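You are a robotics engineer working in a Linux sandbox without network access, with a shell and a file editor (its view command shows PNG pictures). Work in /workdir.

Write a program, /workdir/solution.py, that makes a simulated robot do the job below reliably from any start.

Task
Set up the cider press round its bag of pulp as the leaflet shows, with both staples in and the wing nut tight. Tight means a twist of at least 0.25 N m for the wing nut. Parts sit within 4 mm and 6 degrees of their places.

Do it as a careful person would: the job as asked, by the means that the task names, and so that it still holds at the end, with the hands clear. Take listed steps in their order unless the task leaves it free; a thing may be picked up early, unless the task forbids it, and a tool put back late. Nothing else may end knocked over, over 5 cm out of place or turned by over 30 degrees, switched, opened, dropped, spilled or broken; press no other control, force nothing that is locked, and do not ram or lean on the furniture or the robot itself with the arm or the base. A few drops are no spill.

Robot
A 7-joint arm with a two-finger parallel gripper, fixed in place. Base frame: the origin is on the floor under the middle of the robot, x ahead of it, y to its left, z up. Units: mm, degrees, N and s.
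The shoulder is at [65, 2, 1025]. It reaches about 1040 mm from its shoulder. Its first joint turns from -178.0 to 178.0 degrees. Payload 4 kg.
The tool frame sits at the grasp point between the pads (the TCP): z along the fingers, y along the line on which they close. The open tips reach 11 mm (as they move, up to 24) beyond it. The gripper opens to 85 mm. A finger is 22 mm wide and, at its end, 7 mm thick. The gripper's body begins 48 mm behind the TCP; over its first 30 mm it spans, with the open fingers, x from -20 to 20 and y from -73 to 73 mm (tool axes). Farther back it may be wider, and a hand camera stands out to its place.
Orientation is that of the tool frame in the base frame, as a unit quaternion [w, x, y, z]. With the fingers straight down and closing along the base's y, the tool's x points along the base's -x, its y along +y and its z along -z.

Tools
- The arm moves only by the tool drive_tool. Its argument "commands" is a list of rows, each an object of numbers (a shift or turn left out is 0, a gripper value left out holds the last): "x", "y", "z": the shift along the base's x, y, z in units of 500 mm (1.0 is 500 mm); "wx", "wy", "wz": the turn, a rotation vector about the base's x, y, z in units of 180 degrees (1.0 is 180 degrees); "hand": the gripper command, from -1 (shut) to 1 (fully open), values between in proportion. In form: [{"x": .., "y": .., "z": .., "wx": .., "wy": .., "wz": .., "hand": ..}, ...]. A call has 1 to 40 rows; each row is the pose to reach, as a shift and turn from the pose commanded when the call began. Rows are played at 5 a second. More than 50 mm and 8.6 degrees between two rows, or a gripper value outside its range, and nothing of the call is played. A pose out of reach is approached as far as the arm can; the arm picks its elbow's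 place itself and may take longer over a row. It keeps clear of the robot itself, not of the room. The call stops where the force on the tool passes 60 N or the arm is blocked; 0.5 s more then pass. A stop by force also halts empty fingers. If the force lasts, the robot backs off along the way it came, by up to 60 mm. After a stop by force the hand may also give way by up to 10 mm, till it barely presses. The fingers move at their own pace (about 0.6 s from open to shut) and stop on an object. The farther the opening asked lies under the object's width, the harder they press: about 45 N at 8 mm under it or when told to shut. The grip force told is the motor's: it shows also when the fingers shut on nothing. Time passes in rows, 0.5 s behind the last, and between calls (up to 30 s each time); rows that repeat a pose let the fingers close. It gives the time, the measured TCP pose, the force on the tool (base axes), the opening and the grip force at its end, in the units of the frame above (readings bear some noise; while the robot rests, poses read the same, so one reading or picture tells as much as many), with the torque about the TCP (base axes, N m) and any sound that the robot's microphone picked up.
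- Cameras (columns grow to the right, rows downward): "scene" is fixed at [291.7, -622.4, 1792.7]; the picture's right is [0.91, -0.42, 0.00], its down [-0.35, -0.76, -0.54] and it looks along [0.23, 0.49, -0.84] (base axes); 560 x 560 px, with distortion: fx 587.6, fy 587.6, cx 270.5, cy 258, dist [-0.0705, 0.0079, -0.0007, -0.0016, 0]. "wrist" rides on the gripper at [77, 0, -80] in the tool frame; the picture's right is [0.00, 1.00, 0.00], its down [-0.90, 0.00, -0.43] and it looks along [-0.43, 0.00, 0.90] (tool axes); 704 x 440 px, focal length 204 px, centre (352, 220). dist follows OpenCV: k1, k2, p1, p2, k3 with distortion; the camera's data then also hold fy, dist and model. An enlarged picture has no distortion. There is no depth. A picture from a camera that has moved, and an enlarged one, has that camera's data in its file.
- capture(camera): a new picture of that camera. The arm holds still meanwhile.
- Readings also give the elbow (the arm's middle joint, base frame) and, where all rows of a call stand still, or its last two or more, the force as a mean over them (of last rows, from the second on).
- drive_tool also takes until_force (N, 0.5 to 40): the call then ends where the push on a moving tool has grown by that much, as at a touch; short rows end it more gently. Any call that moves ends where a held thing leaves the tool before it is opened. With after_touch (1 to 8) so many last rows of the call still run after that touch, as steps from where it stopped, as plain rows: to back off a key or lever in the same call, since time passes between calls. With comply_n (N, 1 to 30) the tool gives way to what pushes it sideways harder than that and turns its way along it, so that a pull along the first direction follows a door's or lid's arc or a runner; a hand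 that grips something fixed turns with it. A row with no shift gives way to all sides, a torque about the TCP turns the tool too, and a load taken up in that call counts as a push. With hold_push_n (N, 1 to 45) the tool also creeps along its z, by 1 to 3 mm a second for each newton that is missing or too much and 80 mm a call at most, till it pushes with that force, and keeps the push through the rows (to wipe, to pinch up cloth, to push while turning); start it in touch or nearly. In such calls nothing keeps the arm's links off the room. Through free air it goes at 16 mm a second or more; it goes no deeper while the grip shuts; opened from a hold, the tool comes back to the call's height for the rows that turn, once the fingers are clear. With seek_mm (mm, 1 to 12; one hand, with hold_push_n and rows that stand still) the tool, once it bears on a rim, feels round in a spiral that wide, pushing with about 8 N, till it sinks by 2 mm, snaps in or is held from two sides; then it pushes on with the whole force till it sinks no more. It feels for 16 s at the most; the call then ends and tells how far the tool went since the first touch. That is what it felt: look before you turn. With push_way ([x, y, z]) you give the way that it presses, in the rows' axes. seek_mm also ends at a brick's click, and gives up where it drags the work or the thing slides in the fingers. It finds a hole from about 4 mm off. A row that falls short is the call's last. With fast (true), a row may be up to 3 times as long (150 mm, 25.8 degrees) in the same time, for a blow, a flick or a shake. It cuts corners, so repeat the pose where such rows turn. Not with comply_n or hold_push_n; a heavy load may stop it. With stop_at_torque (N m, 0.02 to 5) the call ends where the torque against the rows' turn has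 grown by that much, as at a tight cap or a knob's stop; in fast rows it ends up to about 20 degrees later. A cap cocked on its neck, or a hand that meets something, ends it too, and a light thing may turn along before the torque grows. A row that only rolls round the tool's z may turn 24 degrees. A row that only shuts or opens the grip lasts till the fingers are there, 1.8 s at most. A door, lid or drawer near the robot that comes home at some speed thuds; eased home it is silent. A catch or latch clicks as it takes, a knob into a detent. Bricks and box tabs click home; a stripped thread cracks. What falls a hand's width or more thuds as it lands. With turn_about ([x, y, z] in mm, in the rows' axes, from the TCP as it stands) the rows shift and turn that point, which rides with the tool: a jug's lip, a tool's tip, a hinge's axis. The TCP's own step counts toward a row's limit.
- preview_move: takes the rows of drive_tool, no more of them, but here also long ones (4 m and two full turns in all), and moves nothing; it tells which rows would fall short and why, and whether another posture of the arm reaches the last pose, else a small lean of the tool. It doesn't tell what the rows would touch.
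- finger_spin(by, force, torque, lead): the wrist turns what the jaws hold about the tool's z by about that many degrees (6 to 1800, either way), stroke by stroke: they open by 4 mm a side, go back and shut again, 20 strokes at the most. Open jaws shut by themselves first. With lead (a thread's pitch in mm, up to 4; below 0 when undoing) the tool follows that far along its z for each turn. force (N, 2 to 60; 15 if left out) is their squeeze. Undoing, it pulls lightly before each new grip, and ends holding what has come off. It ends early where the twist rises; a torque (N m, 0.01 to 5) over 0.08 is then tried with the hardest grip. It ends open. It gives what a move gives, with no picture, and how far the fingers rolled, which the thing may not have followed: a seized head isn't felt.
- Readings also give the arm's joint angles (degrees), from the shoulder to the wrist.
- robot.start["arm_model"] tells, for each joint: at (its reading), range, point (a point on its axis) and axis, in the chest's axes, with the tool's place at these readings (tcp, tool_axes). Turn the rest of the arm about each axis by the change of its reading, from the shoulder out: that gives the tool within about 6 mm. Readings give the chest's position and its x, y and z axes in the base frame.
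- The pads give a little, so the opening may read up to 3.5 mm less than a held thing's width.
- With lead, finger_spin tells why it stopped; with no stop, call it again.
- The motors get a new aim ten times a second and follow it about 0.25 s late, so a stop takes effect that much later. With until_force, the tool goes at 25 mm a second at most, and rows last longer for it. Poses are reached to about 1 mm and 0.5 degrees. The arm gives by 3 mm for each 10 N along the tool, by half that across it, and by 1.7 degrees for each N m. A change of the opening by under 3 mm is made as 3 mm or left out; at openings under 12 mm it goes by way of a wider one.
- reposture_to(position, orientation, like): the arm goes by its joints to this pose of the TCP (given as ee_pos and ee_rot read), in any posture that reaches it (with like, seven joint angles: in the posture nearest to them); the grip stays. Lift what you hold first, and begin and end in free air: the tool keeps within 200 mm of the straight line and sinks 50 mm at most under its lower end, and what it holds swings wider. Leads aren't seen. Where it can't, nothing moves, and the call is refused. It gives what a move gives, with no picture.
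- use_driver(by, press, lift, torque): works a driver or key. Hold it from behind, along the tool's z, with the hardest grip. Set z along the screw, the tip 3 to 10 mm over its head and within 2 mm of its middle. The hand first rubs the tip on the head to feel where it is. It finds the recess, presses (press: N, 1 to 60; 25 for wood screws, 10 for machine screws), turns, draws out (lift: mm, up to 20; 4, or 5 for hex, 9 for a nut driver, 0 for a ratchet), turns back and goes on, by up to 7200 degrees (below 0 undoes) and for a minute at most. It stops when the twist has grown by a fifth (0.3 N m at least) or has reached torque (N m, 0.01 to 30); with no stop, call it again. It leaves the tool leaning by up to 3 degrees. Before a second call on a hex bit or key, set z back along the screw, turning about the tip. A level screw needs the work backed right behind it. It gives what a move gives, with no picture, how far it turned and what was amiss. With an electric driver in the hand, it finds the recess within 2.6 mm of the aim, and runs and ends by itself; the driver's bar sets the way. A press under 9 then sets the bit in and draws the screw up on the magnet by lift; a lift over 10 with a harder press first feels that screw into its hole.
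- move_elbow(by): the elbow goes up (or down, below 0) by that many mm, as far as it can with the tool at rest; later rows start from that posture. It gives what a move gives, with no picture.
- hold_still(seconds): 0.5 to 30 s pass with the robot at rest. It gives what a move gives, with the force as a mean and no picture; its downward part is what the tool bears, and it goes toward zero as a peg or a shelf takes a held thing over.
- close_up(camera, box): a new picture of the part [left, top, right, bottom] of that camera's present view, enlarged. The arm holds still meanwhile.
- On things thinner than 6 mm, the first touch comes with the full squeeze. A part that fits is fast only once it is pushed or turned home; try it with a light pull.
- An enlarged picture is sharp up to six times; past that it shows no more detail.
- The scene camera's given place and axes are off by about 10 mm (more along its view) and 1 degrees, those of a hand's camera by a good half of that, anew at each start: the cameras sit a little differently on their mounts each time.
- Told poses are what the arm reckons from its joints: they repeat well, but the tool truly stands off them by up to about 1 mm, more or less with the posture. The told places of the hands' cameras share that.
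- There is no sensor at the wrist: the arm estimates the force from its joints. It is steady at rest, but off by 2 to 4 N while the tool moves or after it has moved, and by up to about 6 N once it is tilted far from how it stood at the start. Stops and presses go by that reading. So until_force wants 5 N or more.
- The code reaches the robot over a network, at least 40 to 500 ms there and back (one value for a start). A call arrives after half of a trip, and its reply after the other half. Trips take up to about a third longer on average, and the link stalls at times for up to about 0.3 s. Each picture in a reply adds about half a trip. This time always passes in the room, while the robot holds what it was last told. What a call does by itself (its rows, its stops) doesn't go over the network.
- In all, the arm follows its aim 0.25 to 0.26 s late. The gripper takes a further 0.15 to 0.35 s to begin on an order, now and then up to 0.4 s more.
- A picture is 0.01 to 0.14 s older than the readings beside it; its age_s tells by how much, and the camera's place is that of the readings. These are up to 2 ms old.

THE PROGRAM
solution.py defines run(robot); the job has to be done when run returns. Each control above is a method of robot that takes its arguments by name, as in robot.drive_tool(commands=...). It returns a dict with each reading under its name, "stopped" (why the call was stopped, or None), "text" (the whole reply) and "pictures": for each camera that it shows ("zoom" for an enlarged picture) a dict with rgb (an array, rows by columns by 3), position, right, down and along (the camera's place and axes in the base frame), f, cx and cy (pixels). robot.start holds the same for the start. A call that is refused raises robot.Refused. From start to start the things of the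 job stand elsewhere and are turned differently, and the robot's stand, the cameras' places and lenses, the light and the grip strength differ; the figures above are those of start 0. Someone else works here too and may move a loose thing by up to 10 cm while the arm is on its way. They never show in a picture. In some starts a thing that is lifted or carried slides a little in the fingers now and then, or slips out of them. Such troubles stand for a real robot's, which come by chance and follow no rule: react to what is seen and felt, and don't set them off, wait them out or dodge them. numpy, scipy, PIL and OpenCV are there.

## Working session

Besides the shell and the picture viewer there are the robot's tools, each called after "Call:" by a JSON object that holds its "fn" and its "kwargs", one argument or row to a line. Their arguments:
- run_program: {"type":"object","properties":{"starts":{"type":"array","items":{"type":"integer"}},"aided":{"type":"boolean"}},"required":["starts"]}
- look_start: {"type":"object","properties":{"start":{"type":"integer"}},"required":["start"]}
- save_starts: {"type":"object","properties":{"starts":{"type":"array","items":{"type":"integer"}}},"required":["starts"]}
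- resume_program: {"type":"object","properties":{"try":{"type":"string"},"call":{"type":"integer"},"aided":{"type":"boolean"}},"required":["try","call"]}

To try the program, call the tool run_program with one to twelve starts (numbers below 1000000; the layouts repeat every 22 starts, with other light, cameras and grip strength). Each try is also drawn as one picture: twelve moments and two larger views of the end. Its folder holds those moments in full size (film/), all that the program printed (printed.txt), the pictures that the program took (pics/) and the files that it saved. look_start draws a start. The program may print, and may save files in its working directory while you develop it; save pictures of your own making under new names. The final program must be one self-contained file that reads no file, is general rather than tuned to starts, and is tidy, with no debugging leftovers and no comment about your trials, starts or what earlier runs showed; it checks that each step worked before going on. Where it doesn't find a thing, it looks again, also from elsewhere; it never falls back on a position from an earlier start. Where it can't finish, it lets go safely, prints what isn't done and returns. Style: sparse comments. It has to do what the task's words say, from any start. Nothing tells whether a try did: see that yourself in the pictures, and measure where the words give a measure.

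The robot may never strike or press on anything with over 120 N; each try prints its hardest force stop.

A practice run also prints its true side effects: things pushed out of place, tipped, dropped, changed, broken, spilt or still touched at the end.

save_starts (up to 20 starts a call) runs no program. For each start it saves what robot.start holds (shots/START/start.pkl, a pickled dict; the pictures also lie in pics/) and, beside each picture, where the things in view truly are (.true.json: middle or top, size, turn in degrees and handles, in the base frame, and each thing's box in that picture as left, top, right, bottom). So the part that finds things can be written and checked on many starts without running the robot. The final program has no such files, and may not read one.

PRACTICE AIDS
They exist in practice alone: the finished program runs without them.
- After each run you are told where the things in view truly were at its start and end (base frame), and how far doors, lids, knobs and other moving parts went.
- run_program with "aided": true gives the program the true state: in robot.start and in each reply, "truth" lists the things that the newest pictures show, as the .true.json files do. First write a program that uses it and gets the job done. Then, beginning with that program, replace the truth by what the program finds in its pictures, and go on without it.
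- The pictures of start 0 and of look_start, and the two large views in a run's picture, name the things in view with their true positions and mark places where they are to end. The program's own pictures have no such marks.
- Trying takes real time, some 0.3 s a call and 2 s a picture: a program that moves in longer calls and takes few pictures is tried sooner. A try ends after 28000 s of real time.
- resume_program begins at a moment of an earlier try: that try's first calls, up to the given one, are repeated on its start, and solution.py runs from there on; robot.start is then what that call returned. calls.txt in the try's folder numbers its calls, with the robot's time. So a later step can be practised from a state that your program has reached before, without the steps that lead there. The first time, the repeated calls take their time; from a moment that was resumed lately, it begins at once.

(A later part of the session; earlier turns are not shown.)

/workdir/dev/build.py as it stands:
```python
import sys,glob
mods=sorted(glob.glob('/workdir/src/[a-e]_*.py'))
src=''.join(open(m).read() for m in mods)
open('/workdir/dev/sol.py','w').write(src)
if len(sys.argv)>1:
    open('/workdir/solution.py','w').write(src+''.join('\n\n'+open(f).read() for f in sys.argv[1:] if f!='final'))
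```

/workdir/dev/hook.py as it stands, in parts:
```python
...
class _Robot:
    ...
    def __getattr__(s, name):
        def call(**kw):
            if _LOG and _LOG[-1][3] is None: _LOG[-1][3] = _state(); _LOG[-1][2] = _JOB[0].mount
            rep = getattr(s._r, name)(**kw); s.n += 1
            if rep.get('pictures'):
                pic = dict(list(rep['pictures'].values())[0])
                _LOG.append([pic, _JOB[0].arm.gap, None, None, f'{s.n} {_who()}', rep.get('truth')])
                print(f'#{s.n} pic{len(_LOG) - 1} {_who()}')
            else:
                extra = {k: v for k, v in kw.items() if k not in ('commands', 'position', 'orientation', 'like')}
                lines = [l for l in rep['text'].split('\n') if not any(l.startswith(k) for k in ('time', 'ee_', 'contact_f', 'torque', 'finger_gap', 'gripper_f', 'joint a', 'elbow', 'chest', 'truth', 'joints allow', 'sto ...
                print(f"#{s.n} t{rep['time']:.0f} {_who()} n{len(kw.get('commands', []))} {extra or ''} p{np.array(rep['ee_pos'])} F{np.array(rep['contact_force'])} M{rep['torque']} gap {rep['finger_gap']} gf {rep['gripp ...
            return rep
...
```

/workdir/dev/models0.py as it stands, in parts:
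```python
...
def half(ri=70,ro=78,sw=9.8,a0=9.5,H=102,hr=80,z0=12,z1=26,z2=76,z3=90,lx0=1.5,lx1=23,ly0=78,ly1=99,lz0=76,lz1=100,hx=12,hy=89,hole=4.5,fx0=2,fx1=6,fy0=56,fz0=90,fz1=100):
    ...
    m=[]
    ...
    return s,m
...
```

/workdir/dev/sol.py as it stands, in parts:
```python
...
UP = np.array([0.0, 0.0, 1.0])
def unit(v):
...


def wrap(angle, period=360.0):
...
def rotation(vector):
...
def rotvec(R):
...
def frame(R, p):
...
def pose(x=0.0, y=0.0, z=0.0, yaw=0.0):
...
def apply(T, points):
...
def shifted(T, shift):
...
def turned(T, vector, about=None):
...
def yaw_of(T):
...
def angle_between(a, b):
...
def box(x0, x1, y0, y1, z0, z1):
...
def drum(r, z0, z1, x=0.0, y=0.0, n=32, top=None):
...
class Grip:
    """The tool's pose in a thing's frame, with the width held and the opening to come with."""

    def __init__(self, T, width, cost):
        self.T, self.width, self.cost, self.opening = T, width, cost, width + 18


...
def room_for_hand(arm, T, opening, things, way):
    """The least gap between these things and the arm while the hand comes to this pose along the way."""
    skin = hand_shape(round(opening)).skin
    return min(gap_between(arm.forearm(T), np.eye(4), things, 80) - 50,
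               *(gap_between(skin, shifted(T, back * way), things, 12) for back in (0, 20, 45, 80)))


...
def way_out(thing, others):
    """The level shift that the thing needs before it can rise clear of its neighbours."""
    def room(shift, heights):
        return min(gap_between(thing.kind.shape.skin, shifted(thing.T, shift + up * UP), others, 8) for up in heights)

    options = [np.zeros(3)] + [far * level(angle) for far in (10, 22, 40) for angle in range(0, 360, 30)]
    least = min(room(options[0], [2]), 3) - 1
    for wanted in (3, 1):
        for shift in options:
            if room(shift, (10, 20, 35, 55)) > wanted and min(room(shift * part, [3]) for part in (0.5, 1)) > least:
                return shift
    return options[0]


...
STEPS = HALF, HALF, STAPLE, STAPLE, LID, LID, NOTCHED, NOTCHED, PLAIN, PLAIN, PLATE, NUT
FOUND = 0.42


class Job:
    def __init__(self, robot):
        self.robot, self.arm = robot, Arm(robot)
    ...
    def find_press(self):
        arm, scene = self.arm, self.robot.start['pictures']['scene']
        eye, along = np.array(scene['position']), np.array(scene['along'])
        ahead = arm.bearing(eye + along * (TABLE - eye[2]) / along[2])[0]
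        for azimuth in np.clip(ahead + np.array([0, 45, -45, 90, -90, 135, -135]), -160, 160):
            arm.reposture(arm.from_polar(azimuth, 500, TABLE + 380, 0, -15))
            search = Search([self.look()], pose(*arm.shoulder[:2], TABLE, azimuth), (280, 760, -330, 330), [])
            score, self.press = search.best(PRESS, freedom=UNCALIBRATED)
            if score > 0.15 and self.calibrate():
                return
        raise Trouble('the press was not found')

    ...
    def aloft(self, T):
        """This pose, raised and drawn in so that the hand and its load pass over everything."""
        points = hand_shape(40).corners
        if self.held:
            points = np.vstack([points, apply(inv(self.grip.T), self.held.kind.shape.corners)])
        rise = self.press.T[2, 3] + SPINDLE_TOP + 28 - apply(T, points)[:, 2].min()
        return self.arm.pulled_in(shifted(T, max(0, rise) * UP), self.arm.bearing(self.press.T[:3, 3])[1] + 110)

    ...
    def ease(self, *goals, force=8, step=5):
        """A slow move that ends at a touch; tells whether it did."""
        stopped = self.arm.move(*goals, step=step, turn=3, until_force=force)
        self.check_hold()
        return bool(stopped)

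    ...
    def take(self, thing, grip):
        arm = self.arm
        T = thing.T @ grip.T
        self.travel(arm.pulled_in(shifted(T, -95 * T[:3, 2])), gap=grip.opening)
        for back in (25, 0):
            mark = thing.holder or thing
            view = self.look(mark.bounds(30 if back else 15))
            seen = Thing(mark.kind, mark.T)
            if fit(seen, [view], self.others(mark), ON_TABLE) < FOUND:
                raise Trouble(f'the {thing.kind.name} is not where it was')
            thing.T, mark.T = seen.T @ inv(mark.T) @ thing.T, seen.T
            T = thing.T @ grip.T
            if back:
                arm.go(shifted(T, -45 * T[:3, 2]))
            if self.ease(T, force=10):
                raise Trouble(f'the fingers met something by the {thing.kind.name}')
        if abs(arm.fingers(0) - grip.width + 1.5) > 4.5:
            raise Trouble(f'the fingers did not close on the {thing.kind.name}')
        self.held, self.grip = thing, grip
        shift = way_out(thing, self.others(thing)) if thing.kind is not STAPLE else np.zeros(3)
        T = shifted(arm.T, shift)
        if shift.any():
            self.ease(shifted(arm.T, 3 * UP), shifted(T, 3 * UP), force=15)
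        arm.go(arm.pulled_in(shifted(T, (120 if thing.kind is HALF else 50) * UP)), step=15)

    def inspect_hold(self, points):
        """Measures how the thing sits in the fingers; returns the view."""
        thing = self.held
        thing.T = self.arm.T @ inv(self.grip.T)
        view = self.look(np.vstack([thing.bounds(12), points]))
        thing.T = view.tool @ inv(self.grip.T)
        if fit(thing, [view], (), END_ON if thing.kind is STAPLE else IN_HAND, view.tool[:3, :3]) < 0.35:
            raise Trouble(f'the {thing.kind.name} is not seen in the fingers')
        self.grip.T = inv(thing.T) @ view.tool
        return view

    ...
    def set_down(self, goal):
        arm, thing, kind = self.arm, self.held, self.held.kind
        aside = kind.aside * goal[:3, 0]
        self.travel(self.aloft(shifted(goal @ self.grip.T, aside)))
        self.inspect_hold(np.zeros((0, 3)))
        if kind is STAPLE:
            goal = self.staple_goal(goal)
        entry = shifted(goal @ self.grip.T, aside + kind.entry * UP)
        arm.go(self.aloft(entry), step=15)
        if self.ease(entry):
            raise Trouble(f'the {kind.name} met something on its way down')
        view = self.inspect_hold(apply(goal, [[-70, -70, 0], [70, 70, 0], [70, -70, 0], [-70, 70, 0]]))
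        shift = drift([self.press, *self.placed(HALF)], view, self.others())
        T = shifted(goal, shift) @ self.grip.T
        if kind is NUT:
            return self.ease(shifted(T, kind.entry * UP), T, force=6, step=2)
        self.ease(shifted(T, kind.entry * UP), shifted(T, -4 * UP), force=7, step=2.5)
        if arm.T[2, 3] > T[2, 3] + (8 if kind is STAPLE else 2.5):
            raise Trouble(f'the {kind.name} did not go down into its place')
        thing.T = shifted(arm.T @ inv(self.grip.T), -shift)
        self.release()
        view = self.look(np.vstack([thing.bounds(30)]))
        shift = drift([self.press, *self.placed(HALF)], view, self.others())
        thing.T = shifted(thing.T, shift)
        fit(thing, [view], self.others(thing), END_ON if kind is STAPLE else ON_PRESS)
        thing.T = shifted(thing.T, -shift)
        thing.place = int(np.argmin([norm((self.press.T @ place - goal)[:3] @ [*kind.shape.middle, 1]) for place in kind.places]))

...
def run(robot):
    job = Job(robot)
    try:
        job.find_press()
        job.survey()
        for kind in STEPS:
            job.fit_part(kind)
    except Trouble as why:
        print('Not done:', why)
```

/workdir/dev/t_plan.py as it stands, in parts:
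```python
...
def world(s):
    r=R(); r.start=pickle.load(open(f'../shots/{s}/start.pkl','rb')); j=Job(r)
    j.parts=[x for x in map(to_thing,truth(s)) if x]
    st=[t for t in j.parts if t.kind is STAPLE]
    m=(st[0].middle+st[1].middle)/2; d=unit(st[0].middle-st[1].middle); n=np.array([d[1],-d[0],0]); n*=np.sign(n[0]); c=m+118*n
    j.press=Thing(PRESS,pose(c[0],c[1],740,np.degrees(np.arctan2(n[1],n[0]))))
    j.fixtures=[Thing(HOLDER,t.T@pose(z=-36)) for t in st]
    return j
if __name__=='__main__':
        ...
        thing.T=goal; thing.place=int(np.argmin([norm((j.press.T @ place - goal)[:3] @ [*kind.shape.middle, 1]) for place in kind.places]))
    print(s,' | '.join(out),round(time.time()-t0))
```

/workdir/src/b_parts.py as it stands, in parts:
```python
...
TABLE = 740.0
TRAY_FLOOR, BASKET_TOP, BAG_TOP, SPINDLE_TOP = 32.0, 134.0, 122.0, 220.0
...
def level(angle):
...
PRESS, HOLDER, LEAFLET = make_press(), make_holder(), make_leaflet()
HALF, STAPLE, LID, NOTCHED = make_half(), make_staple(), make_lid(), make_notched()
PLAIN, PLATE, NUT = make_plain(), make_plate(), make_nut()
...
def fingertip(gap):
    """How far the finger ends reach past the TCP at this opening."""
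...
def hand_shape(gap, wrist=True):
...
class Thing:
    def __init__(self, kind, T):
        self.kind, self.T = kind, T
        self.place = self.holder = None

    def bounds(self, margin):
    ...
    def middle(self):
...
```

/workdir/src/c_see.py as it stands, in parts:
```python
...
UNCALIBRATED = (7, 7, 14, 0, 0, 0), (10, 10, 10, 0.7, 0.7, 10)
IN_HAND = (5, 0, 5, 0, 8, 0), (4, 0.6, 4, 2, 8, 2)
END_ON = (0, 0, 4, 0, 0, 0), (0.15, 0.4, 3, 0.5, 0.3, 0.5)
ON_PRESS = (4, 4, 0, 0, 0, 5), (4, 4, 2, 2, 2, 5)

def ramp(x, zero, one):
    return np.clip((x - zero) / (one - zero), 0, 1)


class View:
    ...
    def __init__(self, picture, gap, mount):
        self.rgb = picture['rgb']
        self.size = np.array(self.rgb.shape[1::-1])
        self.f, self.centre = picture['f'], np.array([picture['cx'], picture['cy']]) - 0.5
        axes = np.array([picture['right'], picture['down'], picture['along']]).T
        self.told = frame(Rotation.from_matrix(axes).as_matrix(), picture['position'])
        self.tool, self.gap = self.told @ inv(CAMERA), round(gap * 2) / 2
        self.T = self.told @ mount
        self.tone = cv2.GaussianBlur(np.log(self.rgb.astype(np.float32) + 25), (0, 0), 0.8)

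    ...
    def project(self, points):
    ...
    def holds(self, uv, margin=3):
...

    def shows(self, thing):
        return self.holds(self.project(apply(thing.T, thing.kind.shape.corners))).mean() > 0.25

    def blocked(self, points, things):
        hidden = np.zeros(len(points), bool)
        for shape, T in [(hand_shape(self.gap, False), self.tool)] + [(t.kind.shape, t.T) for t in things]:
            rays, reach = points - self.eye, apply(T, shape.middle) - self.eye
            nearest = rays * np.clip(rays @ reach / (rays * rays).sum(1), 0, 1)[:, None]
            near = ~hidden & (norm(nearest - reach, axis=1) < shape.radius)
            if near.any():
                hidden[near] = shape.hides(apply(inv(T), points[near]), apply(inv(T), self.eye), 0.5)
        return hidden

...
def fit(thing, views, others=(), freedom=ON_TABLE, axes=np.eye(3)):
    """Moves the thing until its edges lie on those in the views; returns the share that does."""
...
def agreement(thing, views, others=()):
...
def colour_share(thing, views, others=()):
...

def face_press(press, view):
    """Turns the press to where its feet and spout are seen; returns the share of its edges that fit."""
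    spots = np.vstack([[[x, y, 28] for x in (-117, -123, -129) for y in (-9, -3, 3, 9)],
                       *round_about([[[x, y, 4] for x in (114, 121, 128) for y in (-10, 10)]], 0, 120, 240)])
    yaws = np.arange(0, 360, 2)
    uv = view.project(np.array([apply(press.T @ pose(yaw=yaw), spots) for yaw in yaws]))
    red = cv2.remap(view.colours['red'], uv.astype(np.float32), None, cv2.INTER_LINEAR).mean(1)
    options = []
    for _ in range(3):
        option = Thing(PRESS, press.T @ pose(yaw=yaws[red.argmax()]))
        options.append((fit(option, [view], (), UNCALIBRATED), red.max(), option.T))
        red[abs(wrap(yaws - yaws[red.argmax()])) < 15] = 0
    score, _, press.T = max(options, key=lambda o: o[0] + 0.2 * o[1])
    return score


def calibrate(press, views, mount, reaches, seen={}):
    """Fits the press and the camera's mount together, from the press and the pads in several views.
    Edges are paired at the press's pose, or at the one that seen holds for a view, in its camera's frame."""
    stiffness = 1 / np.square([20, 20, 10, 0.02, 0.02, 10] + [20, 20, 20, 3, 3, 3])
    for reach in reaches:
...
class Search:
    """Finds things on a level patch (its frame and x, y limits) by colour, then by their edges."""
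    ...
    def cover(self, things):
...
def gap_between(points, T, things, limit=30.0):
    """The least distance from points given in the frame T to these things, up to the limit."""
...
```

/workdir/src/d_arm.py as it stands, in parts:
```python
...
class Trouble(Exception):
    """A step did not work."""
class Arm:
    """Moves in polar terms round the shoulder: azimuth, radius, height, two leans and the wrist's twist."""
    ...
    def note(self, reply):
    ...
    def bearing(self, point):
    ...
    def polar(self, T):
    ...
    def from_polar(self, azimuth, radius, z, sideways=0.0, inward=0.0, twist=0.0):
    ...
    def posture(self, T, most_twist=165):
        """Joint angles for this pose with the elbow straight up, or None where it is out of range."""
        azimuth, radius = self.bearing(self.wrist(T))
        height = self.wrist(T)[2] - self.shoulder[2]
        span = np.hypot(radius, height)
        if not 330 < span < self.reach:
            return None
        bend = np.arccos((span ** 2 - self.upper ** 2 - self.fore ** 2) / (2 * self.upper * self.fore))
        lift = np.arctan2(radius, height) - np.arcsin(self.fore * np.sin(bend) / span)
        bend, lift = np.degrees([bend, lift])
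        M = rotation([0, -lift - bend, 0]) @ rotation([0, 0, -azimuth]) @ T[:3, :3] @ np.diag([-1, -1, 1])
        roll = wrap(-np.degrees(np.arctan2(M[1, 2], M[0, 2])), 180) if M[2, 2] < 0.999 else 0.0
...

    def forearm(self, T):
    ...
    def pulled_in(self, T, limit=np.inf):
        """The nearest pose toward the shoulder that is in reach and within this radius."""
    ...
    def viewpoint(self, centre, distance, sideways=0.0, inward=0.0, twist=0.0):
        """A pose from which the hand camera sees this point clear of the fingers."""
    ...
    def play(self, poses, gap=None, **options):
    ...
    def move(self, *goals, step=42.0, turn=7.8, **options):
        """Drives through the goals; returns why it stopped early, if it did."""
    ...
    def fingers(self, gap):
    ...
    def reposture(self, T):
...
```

```bash
cd /workdir; cat > src/e_job.py <<'E'


# ---------------------------------------------------------------- choosing a grip

class Grip:
    """The tool's pose in a thing's frame, with the width held and the opening to come with."""

    def __init__(self, T, width, cost):
        self.T, self.width, self.cost, self.opening = T, width, cost, width + 18


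def grips_of(thing):
    """Grips from above, tilted about the closing line and, for far things, rolled out of it."""
    up = thing.T[2, :3]
    rolls = (0, 8, -8, 16, -16) if thing.kind in (NOTCHED, PLAIN, NUT) else (0,)
    for at, axis, width, cost in thing.kind.grips:
        for y, tilt, roll in itertools.product((axis, -axis), range(-48, 49, 8), rolls):
            z = unit(rotation(tilt * y) @ -(up - (up @ y) * y))
            R = np.array([np.cross(y, z), y, z]).T @ rotation([roll, 0, 0])
            lean = np.radians(abs(tilt))
            tip = at + up * (8.5 * np.sin(lean) + 7.5 * (np.cos(lean) - 1) + abs(roll) / 8)
            yield Grip(frame(R, tip - (fingertip(width) - 7.5) * R[:, 2]), width, cost + abs(tilt) / 10 + abs(roll) / 2)


def crowding(gap, wanted):
    return np.inf if gap < 1.0 else 3 * max(0, 1 - gap / wanted) ** 2


def room_for_hand(arm, T, opening, things, way):
    """The least gap between these things and the arm while the hand comes to this pose along the way."""
    skin = hand_shape(round(opening)).skin
    return min(gap_between(arm.forearm(T), np.eye(4), things, 80) - 50,
               *(gap_between(skin, shifted(T, back * way), things, 12) for back in (0, 20, 45, 80)))


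def cost_of_setting(arm, T, width, others):
    if not all(arm.posture(shifted(T, up * UP)) for up in (0, 60)):
        return np.inf
    return crowding(room_for_hand(arm, T, width + 7, others, UP), 7)


def plan(arm, thing, goals, others, table):
    """The cheapest grip that takes the thing to one of the goals (pose, cost): cost, grip and goal."""
    options = []
    for grip in grips_of(thing):
        T = thing.T @ grip.T
        start = arm.posture(T)
        if start and arm.posture(shifted(T, (90 if thing.kind is HALF else 35) * UP)):
            for goal, cost in goals:
                if end := arm.posture(goal @ grip.T):
                    options.append((grip.cost + cost + 0.4 * ((start[6] / 165) ** 4 + (end[6] / 165) ** 4), grip, goal))

    @functools.cache
    def cost_of_taking(grip):
        T, costs = thing.T @ grip.T, {}
        for side, cost in ((9, 0), (5, 0.5)):
            opening = grip.width + 2 * side
            costs[opening] = (cost + crowding(room_for_hand(arm, T, opening, others, -T[:3, 2]), 10)
                              + crowding(room_for_hand(arm, T, opening, [thing], -T[:3, 2]), 3)
                              + crowding(apply(T, hand_shape(opening).corners)[:, 2].min() - table, 2))
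            if costs[opening] < 0.5:
                break
        grip.opening = min(costs, key=costs.get)
        return costs[grip.opening]

    best = np.inf, None, None
    for cost, grip, goal in sorted(options, key=lambda o: o[0]):
        if cost > best[0] - 0.2:
            break
        if cost + cost_of_taking(grip) < best[0]:
            cost += cost_of_taking(grip) + cost_of_setting(arm, goal @ grip.T, grip.width, others)
            best = min(best, (cost, grip, goal), key=lambda o: o[0])
    return best


def way_out(thing, others):
    """The level shift that the thing needs before it can rise clear of its neighbours."""
    def room(shift, heights):
        return min(gap_between(thing.kind.shape.skin, shifted(thing.T, shift + up * UP), others, 8) for up in heights)

    options = [np.zeros(3)] + [far * level(angle) for far in (10, 22, 40) for angle in range(0, 360, 30)]
    least = min(room(options[0], [2]), 3) - 1
    for wanted in (3, 1):
        for shift in options:
            if room(shift, (10, 20, 35, 55)) > wanted and min(room(shift * part, [3]) for part in (0.5, 1)) > least:
                return shift
    return options[0]


# ---------------------------------------------------------------- the job

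STEPS = HALF, HALF, STAPLE, STAPLE, LID, LID, NOTCHED, NOTCHED, PLAIN, PLAIN, PLATE, NUT
FOUND = 0.42
REGRIP_COST = 5.0


class Job:
    def __init__(self, robot):
        self.robot, self.arm = robot, Arm(robot)
        self.mount, self.press = np.eye(4), None
        self.fixtures, self.parts, self.trodden = [], [], []
        self.held = self.grip = None

    @property
    def table(self):
        return self.press.T[2, 3]

    def look(self, points=None):
        return self.arm.look(self.mount, points)

    def others(self, *but):
        return [t for t in [self.press, *self.fixtures, *self.parts] if t not in but]

    def placed(self, kind):
        return [t for t in self.parts if t.kind is kind and t.place is not None]

    def loose(self, kind=None):
        return [t for t in self.parts if t.place is None and kind in (None, t.kind)]

    def missing(self):
        known = [t.kind for t in self.parts + self.fixtures]
        kinds = HALF, LEAFLET, LID, NOTCHED, PLAIN, PLATE, NUT
        return [kind for kind in kinds for _ in range((STEPS.count(kind) or 1) - known.count(kind))]

    # ---- finding things

    def find_press(self):
        arm, scene = self.arm, self.robot.start['pictures']['scene']
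        eye, along = np.array(scene['position']), np.array(scene['along'])
        ahead = arm.bearing(eye + along * (TABLE - eye[2]) / along[2])[0]
        for azimuth in np.clip(ahead + np.array([0, 45, -45, 90, -90, 135, -135]), -160, 160):
            arm.reposture(arm.from_polar(azimuth, 500, TABLE + 380, 0, -15))
            search = Search([self.look()], pose(*arm.shoulder[:2], TABLE, azimuth), (280, 760, -330, 330), [])
            score, self.press = search.best(PRESS, freedom=UNCALIBRATED)
            if score > 0.15 and self.calibrate():
                return
        raise Trouble('the press was not found')

    def calibrate(self):
        arm, press, views, seen = self.arm, self.press, [], {}
        for sideways, twist in ((20, 100), (-20, -100), (0, 0)):
            arm.go(arm.viewpoint(press.T[:3, 3] + 60 * UP, 340, sideways, 0, twist))
            views.append(view := self.look(apply(press.T, [*drum(150, 0, 40).reshape(-1, 3), 235 * UP])))
            own = Search([view], press.T, (-30, 30, -30, 30), []).best(PRESS, tries=3, freedom=UNCALIBRATED)[1]
            if own is None:
                return False
            face_press(own, view)
            seen[view] = inv(view.T) @ own.T
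            if twist > 0:
                views.append(self.look(apply(arm.T, box(-14, 14, -58, 58, -30, 16).reshape(-1, 3))))
        press.T = pose(*own.T[:3, 3], yaw_of(own.T))
        self.mount = calibrate(press, views, self.mount, (10, 8, 6, 4, 3), seen)
        self.mount = calibrate(press, views, self.mount, (2, 1.5, 1))
        return min(agreement(press, [view]) for view in seen) > 0.45

    def look_down(self, spot, distance, size, sideways=0, twist=0):
        lean = np.interp(self.arm.bearing(spot)[1], (540, 760), (-6, -24))
        self.travel(self.arm.viewpoint(spot, distance, sideways, lean, twist))
        return self.look(apply(pose(*spot, self.arm.bearing(spot)[0]), np.diag([*size, 0]).repeat(2, 0) * [[1], [-1]] * 1
                               if False else [[-size[0], 0, 0], [size[0], 0, 0], [0, size[1], 0], [0, -size[1], 0]]))

    def take_stock(self, views, patch, limits):
        """Forgets loose parts that these views show to be gone, and searches them for what is missing."""
        for thing in self.loose():
            showing = [v for v in views if v.shows(thing, self.others(thing))]
            if showing and thing.kind is not STAPLE and confirm(thing, showing, self.others(thing)) < FOUND:
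                self.parts.remove(thing)
        search = Search(views, patch, limits, self.others())
        for kind in self.missing():
            score, thing = search.best(kind)
            if score > FOUND:
                (self.fixtures if kind is LEAFLET else self.parts).append(thing)
                self.trodden.append(thing.middle[:2])
                search.cover([thing])

    def survey(self, aside=0):
        azimuth, radius = self.arm.bearing(self.press.T[:3, 3])
        patch = pose(*self.arm.shoulder[:2], self.table, azimuth)
        views = [self.look_down(apply(patch, (radius + out) * level(turn + aside)), 440, (200, 290))
                 for turn, out in ((36, -10), (0, -30), (-36, -10), (-38, 220), (-12, 220), (12, 220), (38, 220))]
        self.take_stock(views, patch, (100, 980, -780, 780))
        for side in (1, -1):
            spot = self.press.T @ pose(-118, side * 180)
            if not any(t.kind is HOLDER and norm(t.middle - spot[:3, 3]) < 150 for t in self.fixtures):
                for far in (30, 110):
                    score, holder = Search(views, spot, (-far, far, -far, far), self.others()).best(HOLDER)
                    if score > FOUND + 0.1:
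                        self.fixtures.append(holder)
                        self.parts.append(Thing(STAPLE, holder.T @ pose(z=36), holder))
                        break

    def search_round(self, point):
        spot, views = np.append(point[:2], self.table), []
        for sideways, twist in ((0, 0), (18, 60), (-18, -60)):
            views.append(self.look_down(spot, 400, (200, 240), sideways, twist))
            self.take_stock(views, pose(*spot), (-240, 240, -240, 240))
            if not set(self.missing()) - {LEAFLET}:
                break

    # ---- moving

    def aloft(self, T):
        """This pose, raised and drawn in so that the hand and its load pass over everything."""
        points = hand_shape(40).corners
        if self.held:
            points = np.vstack([points, apply(inv(self.grip.T), self.held.kind.shape.corners)])
        rise = self.table + SPINDLE_TOP + 28 - apply(T, points)[:, 2].min()
        return self.arm.pulled_in(shifted(T, max(0, rise) * UP), self.arm.bearing(self.press.T[:3, 3])[1] + 110)

    def go(self, *goals, **options):
        try:
            self.arm.go(*goals, **options)
        finally:
            self.check_hold()

    def travel(self, goal, **options):
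        if abs(self.arm.joints[2]) > 50:
            self.go(self.aloft(self.arm.T))
            self.arm.note(self.robot.move_elbow(by=150))
        self.go(self.aloft(self.arm.T), self.aloft(goal), goal, **options)

    def ease(self, *goals, force=8, step=6):
        """A slow move that ends at a touch; tells whether it did."""
        stopped = self.arm.move(*goals, step=step, turn=3, until_force=force)
        self.check_hold()
        return bool(stopped)

    def check_hold(self):
        if self.held and self.arm.gap < 0.4 * self.grip.width:
            thing, self.held = self.held, None
            self.parts.remove(thing)
            raise Trouble(f'the {thing.kind.name} left the fingers')

    # ---- taking and setting down

    def goals(self, kind):
        taken = [t.place for t in self.placed(kind)]
        turns = range(0, 360, 30 if kind in (PLATE, NUT) else kind.period)
        return [(self.press.T @ place @ pose(yaw=turn), 0) for k, place in enumerate(kind.places) if k not in taken
                for turn in turns]

    def rests(self, thing):
        """Free poses on the table, among the places where parts have been seen to stand."""
        hull, spots = cv2.convexHull(np.float32([*self.trodden, self.press.T[:2, 3]])), []
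        azimuth = self.arm.bearing(self.press.T[:3, 3])[0]
        outline = drum(thing.kind.shape.radius, 0, 60).reshape(-1, 3)
        for radius, turn in itertools.product(range(420, 680, 30), range(-60, 61, 4)):
            spot = pose(*(self.arm.shoulder + radius * level(azimuth + turn))[:2], self.table)
            room = gap_between(np.vstack([outline * [k, k, 1] for k in (0, 0.5, 1)]), spot, self.others(thing), 50)
            inside = cv2.pointPolygonTest(hull, spot[:2, 3].tolist(), True)
            if room > 5 and inside > 0:
                spots.append((norm(spot[:2, 3] - thing.middle[:2]) / 1000 + abs(radius - 540) / 300
                              - room / 25 - min(inside, 40) / 40, spot))
        spots.sort(key=lambda s: s[0])
        centred = pose(*-thing.kind.shape.middle[:2])
        return [(spot @ pose(yaw=yaw) @ centred, cost - spots[0][0]) for cost, spot in spots[:9:4] for yaw in range(0, 360, 45)]

    def choose(self, kind):
        """The part to take, its grip, where it goes, and whether that is its place or a rest on the way."""
        options = []
        for thing in self.loose(kind):
            cost, grip, goal = plan(self.arm, thing, self.goals(kind), self.others(thing), self.table)
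            if kind is NUT and grip and grip.cost > 0:
                cost = np.inf
            options.append((cost, thing, grip, goal, True))
        if kind is not STAPLE and min([o[0] for o in options], default=0) > REGRIP_COST:
            for thing in self.loose(kind):
                rests = self.rests(thing)
                for _ in range(6):
                    cost, grip, rest = plan(self.arm, thing, rests, self.others(thing), self.table)
                    if grip is None:
                        break
                    if plan(self.arm, Thing(kind, rest), self.goals(kind), self.others(thing), self.table)[0] < 3.5:
                        options.append((cost + REGRIP_COST, thing, grip, rest, False))
                        break
                    rests = [r for r in rests if r[0] is not rest]
        cost, *choice = min(options, key=lambda o: o[0], default=[np.inf])
        if cost == np.inf:
            raise Trouble(f'no {kind.name} is in reach')
        return choice

    def take(self, thing, grip):
        arm, mark = self.arm, thing.holder or thing
        T = thing.T @ grip.T
        self.travel(arm.pulled_in(shifted(T, -95 * T[:3, 2])), gap=grip.opening)
        for near in (False, True):
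            view, before = self.look(mark.bounds(15 if near else 40)), mark.T
            if mark.kind is not STAPLE and confirm(mark, [view], self.others(mark)) < FOUND:
                raise Trouble(f'the {thing.kind.name} is not where it was')
            if thing.holder:
                thing.T = mark.T @ pose(z=36)
            if near and norm((mark.T - before)[:3, 3]) > 6:
                raise Trouble(f'the {thing.kind.name} has moved')
            T = thing.T @ grip.T
            if not near:
                self.go(shifted(T, -70 * T[:3, 2]))
            if norm((T - arm.T)[:3, 3]) > 1.2 and self.ease(T, force=10):
                raise Trouble(f'the fingers met something by the {thing.kind.name}')
        if abs(arm.fingers(0) - grip.width + 1) > 5:
            raise Trouble(f'the fingers did not close on the {thing.kind.name}')
        grip.T = inv(thing.T) @ arm.T
        self.held, self.grip = thing, grip
        shift = np.zeros(3) if thing.holder else way_out(thing, self.others(thing))
        T, thing.holder = shifted(arm.T, shift), None
        if shift.any():
            self.ease(shifted(arm.T, 3 * UP), shifted(T, 3 * UP), force=15)
        self.go(arm.pulled_in(shifted(T, (120 if thing.kind is HALF else 50) * UP)), step=15)

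    def inspect_hold(self, points=()):
        """Measures how the thing sits in the fingers; returns the view."""
        thing = self.held
        thing.T = self.arm.T @ inv(self.grip.T)
        view = self.look([*thing.bounds(15), *points])
        thing.T = view.tool @ inv(self.grip.T)
        if fit_held(thing, view) < 0.4:
            raise Trouble(f'the {thing.kind.name} is not seen in the fingers')
        self.grip.T = inv(thing.T) @ view.tool
        return view

    def drift(self, view):
        return drift([self.press, *self.placed(HALF)], view, self.others())

    def staple_goal(self, goal):
        holes = np.array([apply(half.T, [11, y, 102]) for half in self.placed(HALF) for y in (-90.1, 90.1)])
        one, two = holes[np.argsort(norm(holes - goal[:3, 3], axis=1))[:2]]
        across = np.degrees(np.arctan2(*(one - two)[1::-1]))
        return pose(*(one + two)[:2] / 2, goal[2, 3], yaw_of(goal) + wrap(across - yaw_of(goal), 180))

    def bring(self, goal):
        """Lines the held part up over its place; returns the tool's pose for that place."""
        arm, kind = self.arm, self.held.kind
        aside = kind.aside * goal[:3, 0]
        self.travel(self.aloft(shifted(goal @ self.grip.T, aside)))
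        self.inspect_hold()
        if cost_of_setting(arm, goal @ self.grip.T, self.grip.width - 3, self.others(self.held)) == np.inf:
            raise Trouble(f'the {kind.name} sits badly in the fingers')
        entry = shifted(goal @ self.grip.T, aside + kind.entry * UP)
        self.go(self.aloft(entry), step=15)
        if self.ease(entry, step=8):
            raise Trouble(f'the {kind.name} met something on its way down')
        view = self.inspect_hold(apply(goal, drum(70, 0, 0, n=8)[0]))
        return shifted(goal, self.drift(view)) @ self.grip.T

    def set_in_place(self, goal):
        arm, thing, kind = self.arm, self.held, self.held.kind
        place = int(np.argmin([norm((self.press.T @ p - goal)[:3] @ [*kind.shape.middle, 1]) for p in kind.places]))
        if kind is STAPLE:
            goal = self.staple_goal(goal)
        T = self.bring(goal)
        if kind is NUT:
            self.ease(shifted(T, kind.entry * UP), T, force=6, step=2)
            self.screw_nut()
            thing.place = place
            return
        slack = 8 if kind is STAPLE else 2.5
        self.ease(shifted(T, kind.entry * UP), shifted(T, -(slack + 2) * UP), force=7, step=2.5)
        if arm.T[2, 3] > T[2, 3] + slack and kind in (STAPLE, PLATE):
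            arm.play([arm.T] * 3, hold_push_n=12, seek_mm=5, push_way=[0, 0, -1])
            self.check_hold()
        if arm.T[2, 3] > T[2, 3] + slack:
            raise Trouble(f'the {kind.name} did not go down into its place')
        thing.T = goal
        self.release()
        view = self.look(thing.bounds(30))
        shift = self.drift(view)
        thing.T = shifted(goal, shift)
        score = fit(thing, [view], self.others(thing), END_ON if kind is STAPLE else ON_PRESS)
        thing.T = shifted(thing.T, -shift)
        off, turn = norm(thing.middle - apply(goal, kind.shape.middle)), norm(rotvec(thing.T @ inv(goal)))
        print('   placed', kind.name, round(score, 2), round(off, 1), round(turn, 1))
        if score < 0.3 or off > (6 if kind is STAPLE else 3) or turn > 4 and kind.period:
            raise Trouble(f'the {kind.name} is not in its place')
        thing.place = place

    def set_aside(self, rest):
        arm, thing = self.arm, self.held
        self.travel(arm.pulled_in(shifted(rest @ self.grip.T, 70 * UP)))
        self.inspect_hold()
        T = rest @ self.grip.T
        self.ease(shifted(T, 25 * UP), shifted(T, -6 * UP), force=7, step=4)
        thing.T = rest
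        self.release()

    def release(self):
        arm = self.arm
        self.held = None
        arm.fingers(max(self.grip.width + 7, 15))
        self.go(shifted(arm.T, 25 * UP), step=8)
        self.go(arm.pulled_in(shifted(arm.T, 60 * UP)))

    def screw_nut(self):
        arm = self.arm
        for stroke in range(12):
            twist = arm.polar(arm.T)[5]
            by = twist + 90 if twist > -60 else 30
            print('stroke', twist, by, arm.T[:3, 3])
            stopped = arm.move(turned(arm.T, -by / 2 * UP), turned(arm.T, -by * UP), hold_push_n=6, stop_at_torque=0.4)
            if stopped:
                break
            T = arm.T
            arm.fingers(50)
            back = shifted(T, 42 * UP)
            arm.go(back, turned(back, 90 * UP), turned(back, 180 * UP))
            self.ease(turned(T, 180 * UP))
            arm.fingers(0)
        self.release()

    def back_off(self):
        """Leaves whatever went wrong the way the hand came."""
        arm = self.arm
        if not self.held and self.grip:
            arm.fingers(max(arm.gap, self.grip.opening))
        if arm.T[2, 3] < self.aloft(arm.T)[2, 3] - 10:
            arm.move(arm.pulled_in(shifted(arm.T, 70 * (UP if self.held else -arm.T[:3, 2]))), step=12)

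    def put_down(self):
        """Sets the held thing on a free spot of the table."""
        others = self.others(self.held)
        rests = [(cost + cost_of_setting(self.arm, rest @ self.grip.T, self.grip.width, others), rest)
                 for rest, cost in self.rests(self.held)]
        self.set_aside(min(rests, key=lambda r: r[0])[1])

    def fit_part(self, kind):
        """Brings one more part of this kind to its place, with a fresh look after every trouble."""
        wanted, trouble, goal, retry = len(self.placed(kind)) + 1, None, None, False
        for attempt in range(9):
            try:
                if trouble:
                    self.back_off()
                if self.held and retry:
                    retry = False
                    self.set_in_place(goal)
                    return
                if self.held:
                    self.put_down()
                elif trouble:
                    self.search_round(where)
                if not self.loose(kind):
                    self.survey((9, -9, 0)[attempt % 3])
                trouble = None
                thing, self.grip, goal, retry = self.choose(kind)
                self.take(thing, self.grip)
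                if retry:
                    self.set_in_place(goal)
                    return
                self.set_aside(goal)
            except Trouble as error:
                trouble, where = error, self.arm.T[:3, 3]
        raise trouble or Trouble(f'the {kind.name} could not be fitted')


def run(robot):
    job = Job(robot)
    try:
        job.find_press()
        job.survey()
        for kind in STEPS:
            job.fit_part(kind)
    except Trouble as why:
        print('Not done:', why)
E
python3 - <<'E'
s=open('src/e_job.py').read()
old=s[s.index("        return self.look(apply(pose(*spot, self"):s.index("    def take_stock")]
s=s.replace(old,'''        deep, wide = size
        return self.look(apply(pose(*spot, self.arm.bearing(spot)[0]), [[-deep, 0, 0], [deep, 0, 0], [0, wide, 0], [0, -wide, 0]]))

''')
open('src/e_job.py','w').write(s)
s=open('src/b_parts.py').read()
s=s.replace('''    def __init__(self, kind, T):
        self.kind, self.T = kind, T
        self.place = self.holder = None''','''    def __init__(self, kind, T, holder=None):
        self.kind, self.T, self.holder, self.place = kind, T, holder, None''')
open('src/b_parts.py','w').write(s)
s=open('src/d_arm.py').read()
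s=s.replace("330 < span","265 < span")
open('src/d_arm.py','w').write(s)
s=open('src/c_see.py').read()
old=s[s.index("    def shows("):s.index("    def blocked(")]
s=s.replace(old,'''    def shows(self, thing, others=None):
        """Whether some of the thing is in the picture; given others, whether most of it is, unhidden."""
        points = apply(thing.T, thing.kind.shape.corners)
        inside = self.holds(self.project(points))
        return inside.mean() > 0.25 if others is None else (inside & ~self.blocked(points, others)).mean() > 0.7

''')
s=s.replace('''def face_press(''','''def confirm(thing, views, others):
    """Scores a thing near its known pose by edges and colour, and refines that pose if it is there."""
    seen = Thing(thing.kind, thing.T)
    score = fit(seen, views, others) * np.sqrt(colour_share(seen, views, others))
    if score > FOUND:
        thing.T = seen.T
    return score


def fit_held(thing, view):
    """Fits a thing in the fingers, searching wider and wider for as long as it fits poorly."""
    axes = view.tool[:3, :3]
    if thing.kind is STAPLE:
        return fit(thing, [view], (), END_ON, axes)
    start, best = thing.T, (fit(thing, [view], (), IN_HAND, axes), thing.T)
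    for spans in ((14, 0, 14, 0, 24, 0), (0, 5, 0, 20, 0, 20), (8, 0, 8, 0, 50, 0), (0, 0, 0, 12, 12, 55)):
        for T in (start, best[1]) if best[0] < 0.62 else ():
            thing.T = T
            fit(thing, [view], (), (spans, (4, 2, 4, 5, 8, 5)), axes)
            best = max(best, (fit(thing, [view], (), IN_HAND, axes), thing.T), key=lambda b: b[0])
    score, thing.T = best
    return score


def face_press(''')
s=s.replace("\n\n\ndef ramp(","\nFOUND = 0.42\n\n\ndef ramp(")
open('src/c_see.py','w').write(s)
s=open('src/e_job.py').read()
s=s.replace("FOUND = 0.42\n","")
open('src/e_job.py','w').write(s)
s=open('dev/t_plan.py').read()
old=s[s.index("        opts=["):s.index("    print(s,")]
s=s.replace(old,'''        for _ in range(3):
            try: thing,grip,goal,final=j.choose(kind)
            except Trouble as e:
                out.append(kind.name[:5]+' NONE'); final=True
                if not j.loose(kind): break
                thing=j.loose(kind)[0]; goal=j.goals(kind)[0][0]
            else:
                a=angle_between(grip.T[:3,2],-UP)
                if a>8.5 or not final or grip.cost>2.5: out.append(f'{kind.name[:5]} {grip.cost:.1f}/{a:.0f}'+('' if final else f' RELAY{goal[:2,3]}'))
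            thing.T=goal
            if final: thing.place=int(np.argmin([norm((j.press.T @ place - goal)[:3] @ [*kind.shape.middle, 1]) for place in kind.places])); break
''').replace("    return j","    j.trodden=[t.middle[:2] for t in j.parts]\n    return j")
open('dev/t_plan.py','w').write(s)
E
cd dev; python3 build.py hook.py; export OMP_NUM_THREADS=1 OPENBLAS_NUM_THREADS=1; timeout 500 python3 -u t_plan.py $(seq 0 10) > /tmp/p1 & timeout 500 python3 -u t_plan.py $(seq 11 21) > /tmp/p2; wait; cat /tmp/p1 /tmp/p2
```

```text
0 press 2.4/24 | wing  1.6/16 RELAY[ 610. -307.] 7
1  6
2 plain 4.6/32 | wing  4.8/48 RELAY[ 521. -335.] 6
3 half  1.6/16 RELAY[ 594. -349.] | press 2.4/24 7
4 wing  2.8/8 RELAY[ 526. -272.] 8
5 wing  14.0/43 RELAY[ 548. -398.] 8
6 half  1.6/16 | press 1.6/16 6
7  6
8  6
9 plain 10.2/18 | wing  5.2/32 RELAY[ 608. -244.] 10
10 baske 7.3/40 RELAY[ 543. -260.] 7
11  5
12 baske NONE | wing  0.8/8 RELAY[ 562. -380.] 8
13 wing  4.0/40 RELAY[ 587. -344.] 7
14 baske 5.8/8 | notch 9.6/18 7
15 wing  0.8/8 RELAY[ 550. -292.] 8
16 plain 3.0/16 6
17 press 1.6/16 6
18  6
19  6
20 wing  8.0/16 RELAY[ 581. -232.] 8
21  7
```

Call:
{"fn": "run_program", "kwargs": {
  "starts": [1],
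  "aided": true
}}

```text
start 1: the program ran to its end; ended at 1068 s after 397 calls; force stops 0; side effects: none; picture: runs/012_start1/film.png
truly, at the start (base frame, mm): basket half middle [627.0, -72.0, 791.0], turned 83.0 degrees; locking staple middle [397.0, -130.0, 772.0], turned -90.0 degrees; half lid middle [413.0, -253.0, 757.0], turned 170.0 degrees; notched block middle [528.0, 492.0, 753.0], turned -14.0 degrees; plain block middle [628.0, 320.0, 752.0], turned 155.0 degrees; basket half middle [582.0, 192.0, 791.0], turned 66.0 degrees; locking staple middle [397.0, 230.0, 772.0], turned -90.0 degrees; half lid middle [671.0, -410.0, 757.0], turned 0.0 degrees; notched block middle [343.0, 170.0, 753.0], turned 92.0 degrees; plain block middle [581.0, 410.0, 752.0], turned -158.0 degrees; pressure plate middle [728.0, -225.0, 751.0], turned 143.0 degrees; wing nut middle [465.0, -429.0, 758.0], turned -163.0 degrees
truly, at the end (base frame, mm): basket half middle [515.0, 90.0, 823.0], turned 90.0 degrees; locking staple middle [606.0, 49.0, 870.0], turned 92.0 degrees; half lid middle [516.0, 11.0, 879.0], turned -90.0 degrees; notched block middle [543.0, 49.0, 891.0], turned 90.0 degrees; plain block middle [515.0, 26.0, 910.0], turned 0.0 degrees; basket half middle [515.0, 9.0, 823.0], turned -90.0 degrees; locking staple middle [425.0, 50.0, 870.0], turned -88.0 degrees; half lid middle [515.0, 88.0, 879.0], turned 89.0 degrees; notched block middle [488.0, 50.0, 891.0], turned -89.0 degrees; plain block middle [515.0, 74.0, 910.0], turned -179.0 degrees; pressure plate middle [516.0, 50.0, 933.0], turned 158.0 degrees; wing nut middle [515.0, 50.0, 962.0], turned -85.0 degrees
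3 [515.1  50.6 977.3]
#385 t1026 fit_part/set_in_place/screw_nut n29 {'hold_push_n': 6, 'stop_at_torque': 0.4} p[514.5  50.1 975.7] F[0.6 3.  7.6] M[-0.07, 0.03, 0.03] gap 32.0 gf 40.1 q[ 30  25  35  91 -14  68 -76]  
#386 t1029 fit_part/set_in_place/screw_nut n4  p[514.5  50.1 975.8] F[0.6 0.8 0.9] M[-0.04, 0.07, -0.02] gap 50.6 gf 0.1 q[ 30  25  35  91 -14  68 -77]  mean force: [0.76, 0.85, 0.95]
#387 t1036 fit_part/set_in_place/screw_nut/go n30  p[ 514.2   49.6 1014.7] F[-1.3  1.6 -0.1] M[-0.18, -0.15, -0.05] gap 50.6 gf 0.1 q[ 3 22 -3 85  0 74 90]  
#388 t1038 fit_part/set_in_place/screw_nut/ease n10 {'until_force': 8} p[514.3  49.5 975.2] F[-0.5  0.9  0.7] M[-0.05, 0.01, 0.08] gap 50.6 gf 0.0 q[ 3 24 -3 90  0 67 90]  
#389 t1041 fit_part/set_in_place/screw_nut n4  p[514.8  49.6 975.2] F[-1.7  1.8  1.2] M[-0.26, 0.09, 0.04] gap 32.0 gf 39.6 q[ 3 24 -3 89  0 67 90]  mean force: [-1.82, 1.66, 1.34]
stroke 90.065440953151 180.06544095315098 [515.1  50.6 975.6]
#390 t1047 fit_part/set_in_place/screw_nut n29 {'hold_push_n': 6, 'stop_at_torque': 0.4} p[514.6  50.1 973.9] F[-3.2  0.1  6.2] M[0.12, -0.15, 0.04] gap 32.0 gf 40.1 q[ 31  26  36  91 -15  67 -77]  
#391 t1050 fit_part/set_in_place/screw_nut n4  p[514.6  50.1 974. ] F[-1.1  0.3 -0.3] M[0.03, -0.24, 0.01] gap 50.6 gf 0.1 q[ 31  26  36  91 -14  67 -77]  mean force: [-0.96, 0.25, -0.4]
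#392 t1056 fit_part/set_in_place/screw_nut/go n30  p[ 515.    50.1 1012.6] F[-0.6 -1.1 -0.3] M[0.25, -0.1, -0.12] gap 50.6 gf 0.0 q[ 4 23 -2 84  0 74 90]  
#393 t1059 fit_part/set_in_place/screw_nut/ease n10 {'until_force': 8} p[514.3  49.9 973.9] F[-1.5  0.9  0.6] M[-0.07, -0.23, 0.03] gap 50.6 gf 0.1 q[ 4 24 -2 90  0 67 90]  
#394 t1061 fit_part/set_in_place/screw_nut n4  p[514.7  49.9 974.1] F[0.1 0.6 0.1] M[0.02, -0.58, 0.02] gap 32.0 gf 39.9 q[ 4 24 -2 90  0 67 90]  mean force: [-0.54, 0.66, 0.47]
#395 t1063 fit_part/set_in_place/screw_nut/release n4  p[514.2  49.9 973.6] F[-0.8 -0.3  0.1] M[0.14, -0.18, -0.04] gap 39.0 gf 0.0 q[ 4 24 -2 90  0 66 90]  mean force: [-0.36, 0.02, 0.01]
#396 t1066 art/set_in_place/screw_nut/release/go/go n7  p[514.   50.1 999. ] F[-0.7 -0.2 -1.6] M[0.08, -0.14, -0.24] gap 39.0 gf 0.1 q[ 3 23 -3 87  0 71 90]  
#397 t1068 art/set_in_place/screw_nut/release/go/go n5  p[ 514.2   50.4 1059.4] F[-0.5 -0.8  0.5] M[0.23, -0.14, -0.26] gap 39.0 gf 0.1 q[ 3 21 -3 79  0 81 90]  
mount [-4.2 -3.8  4.3] [ 0.7 -0.2  0.3] press (array([514.4,  50.7, 740.4]), np.float64(-0.04118801792847035)) cpu 36
.
```

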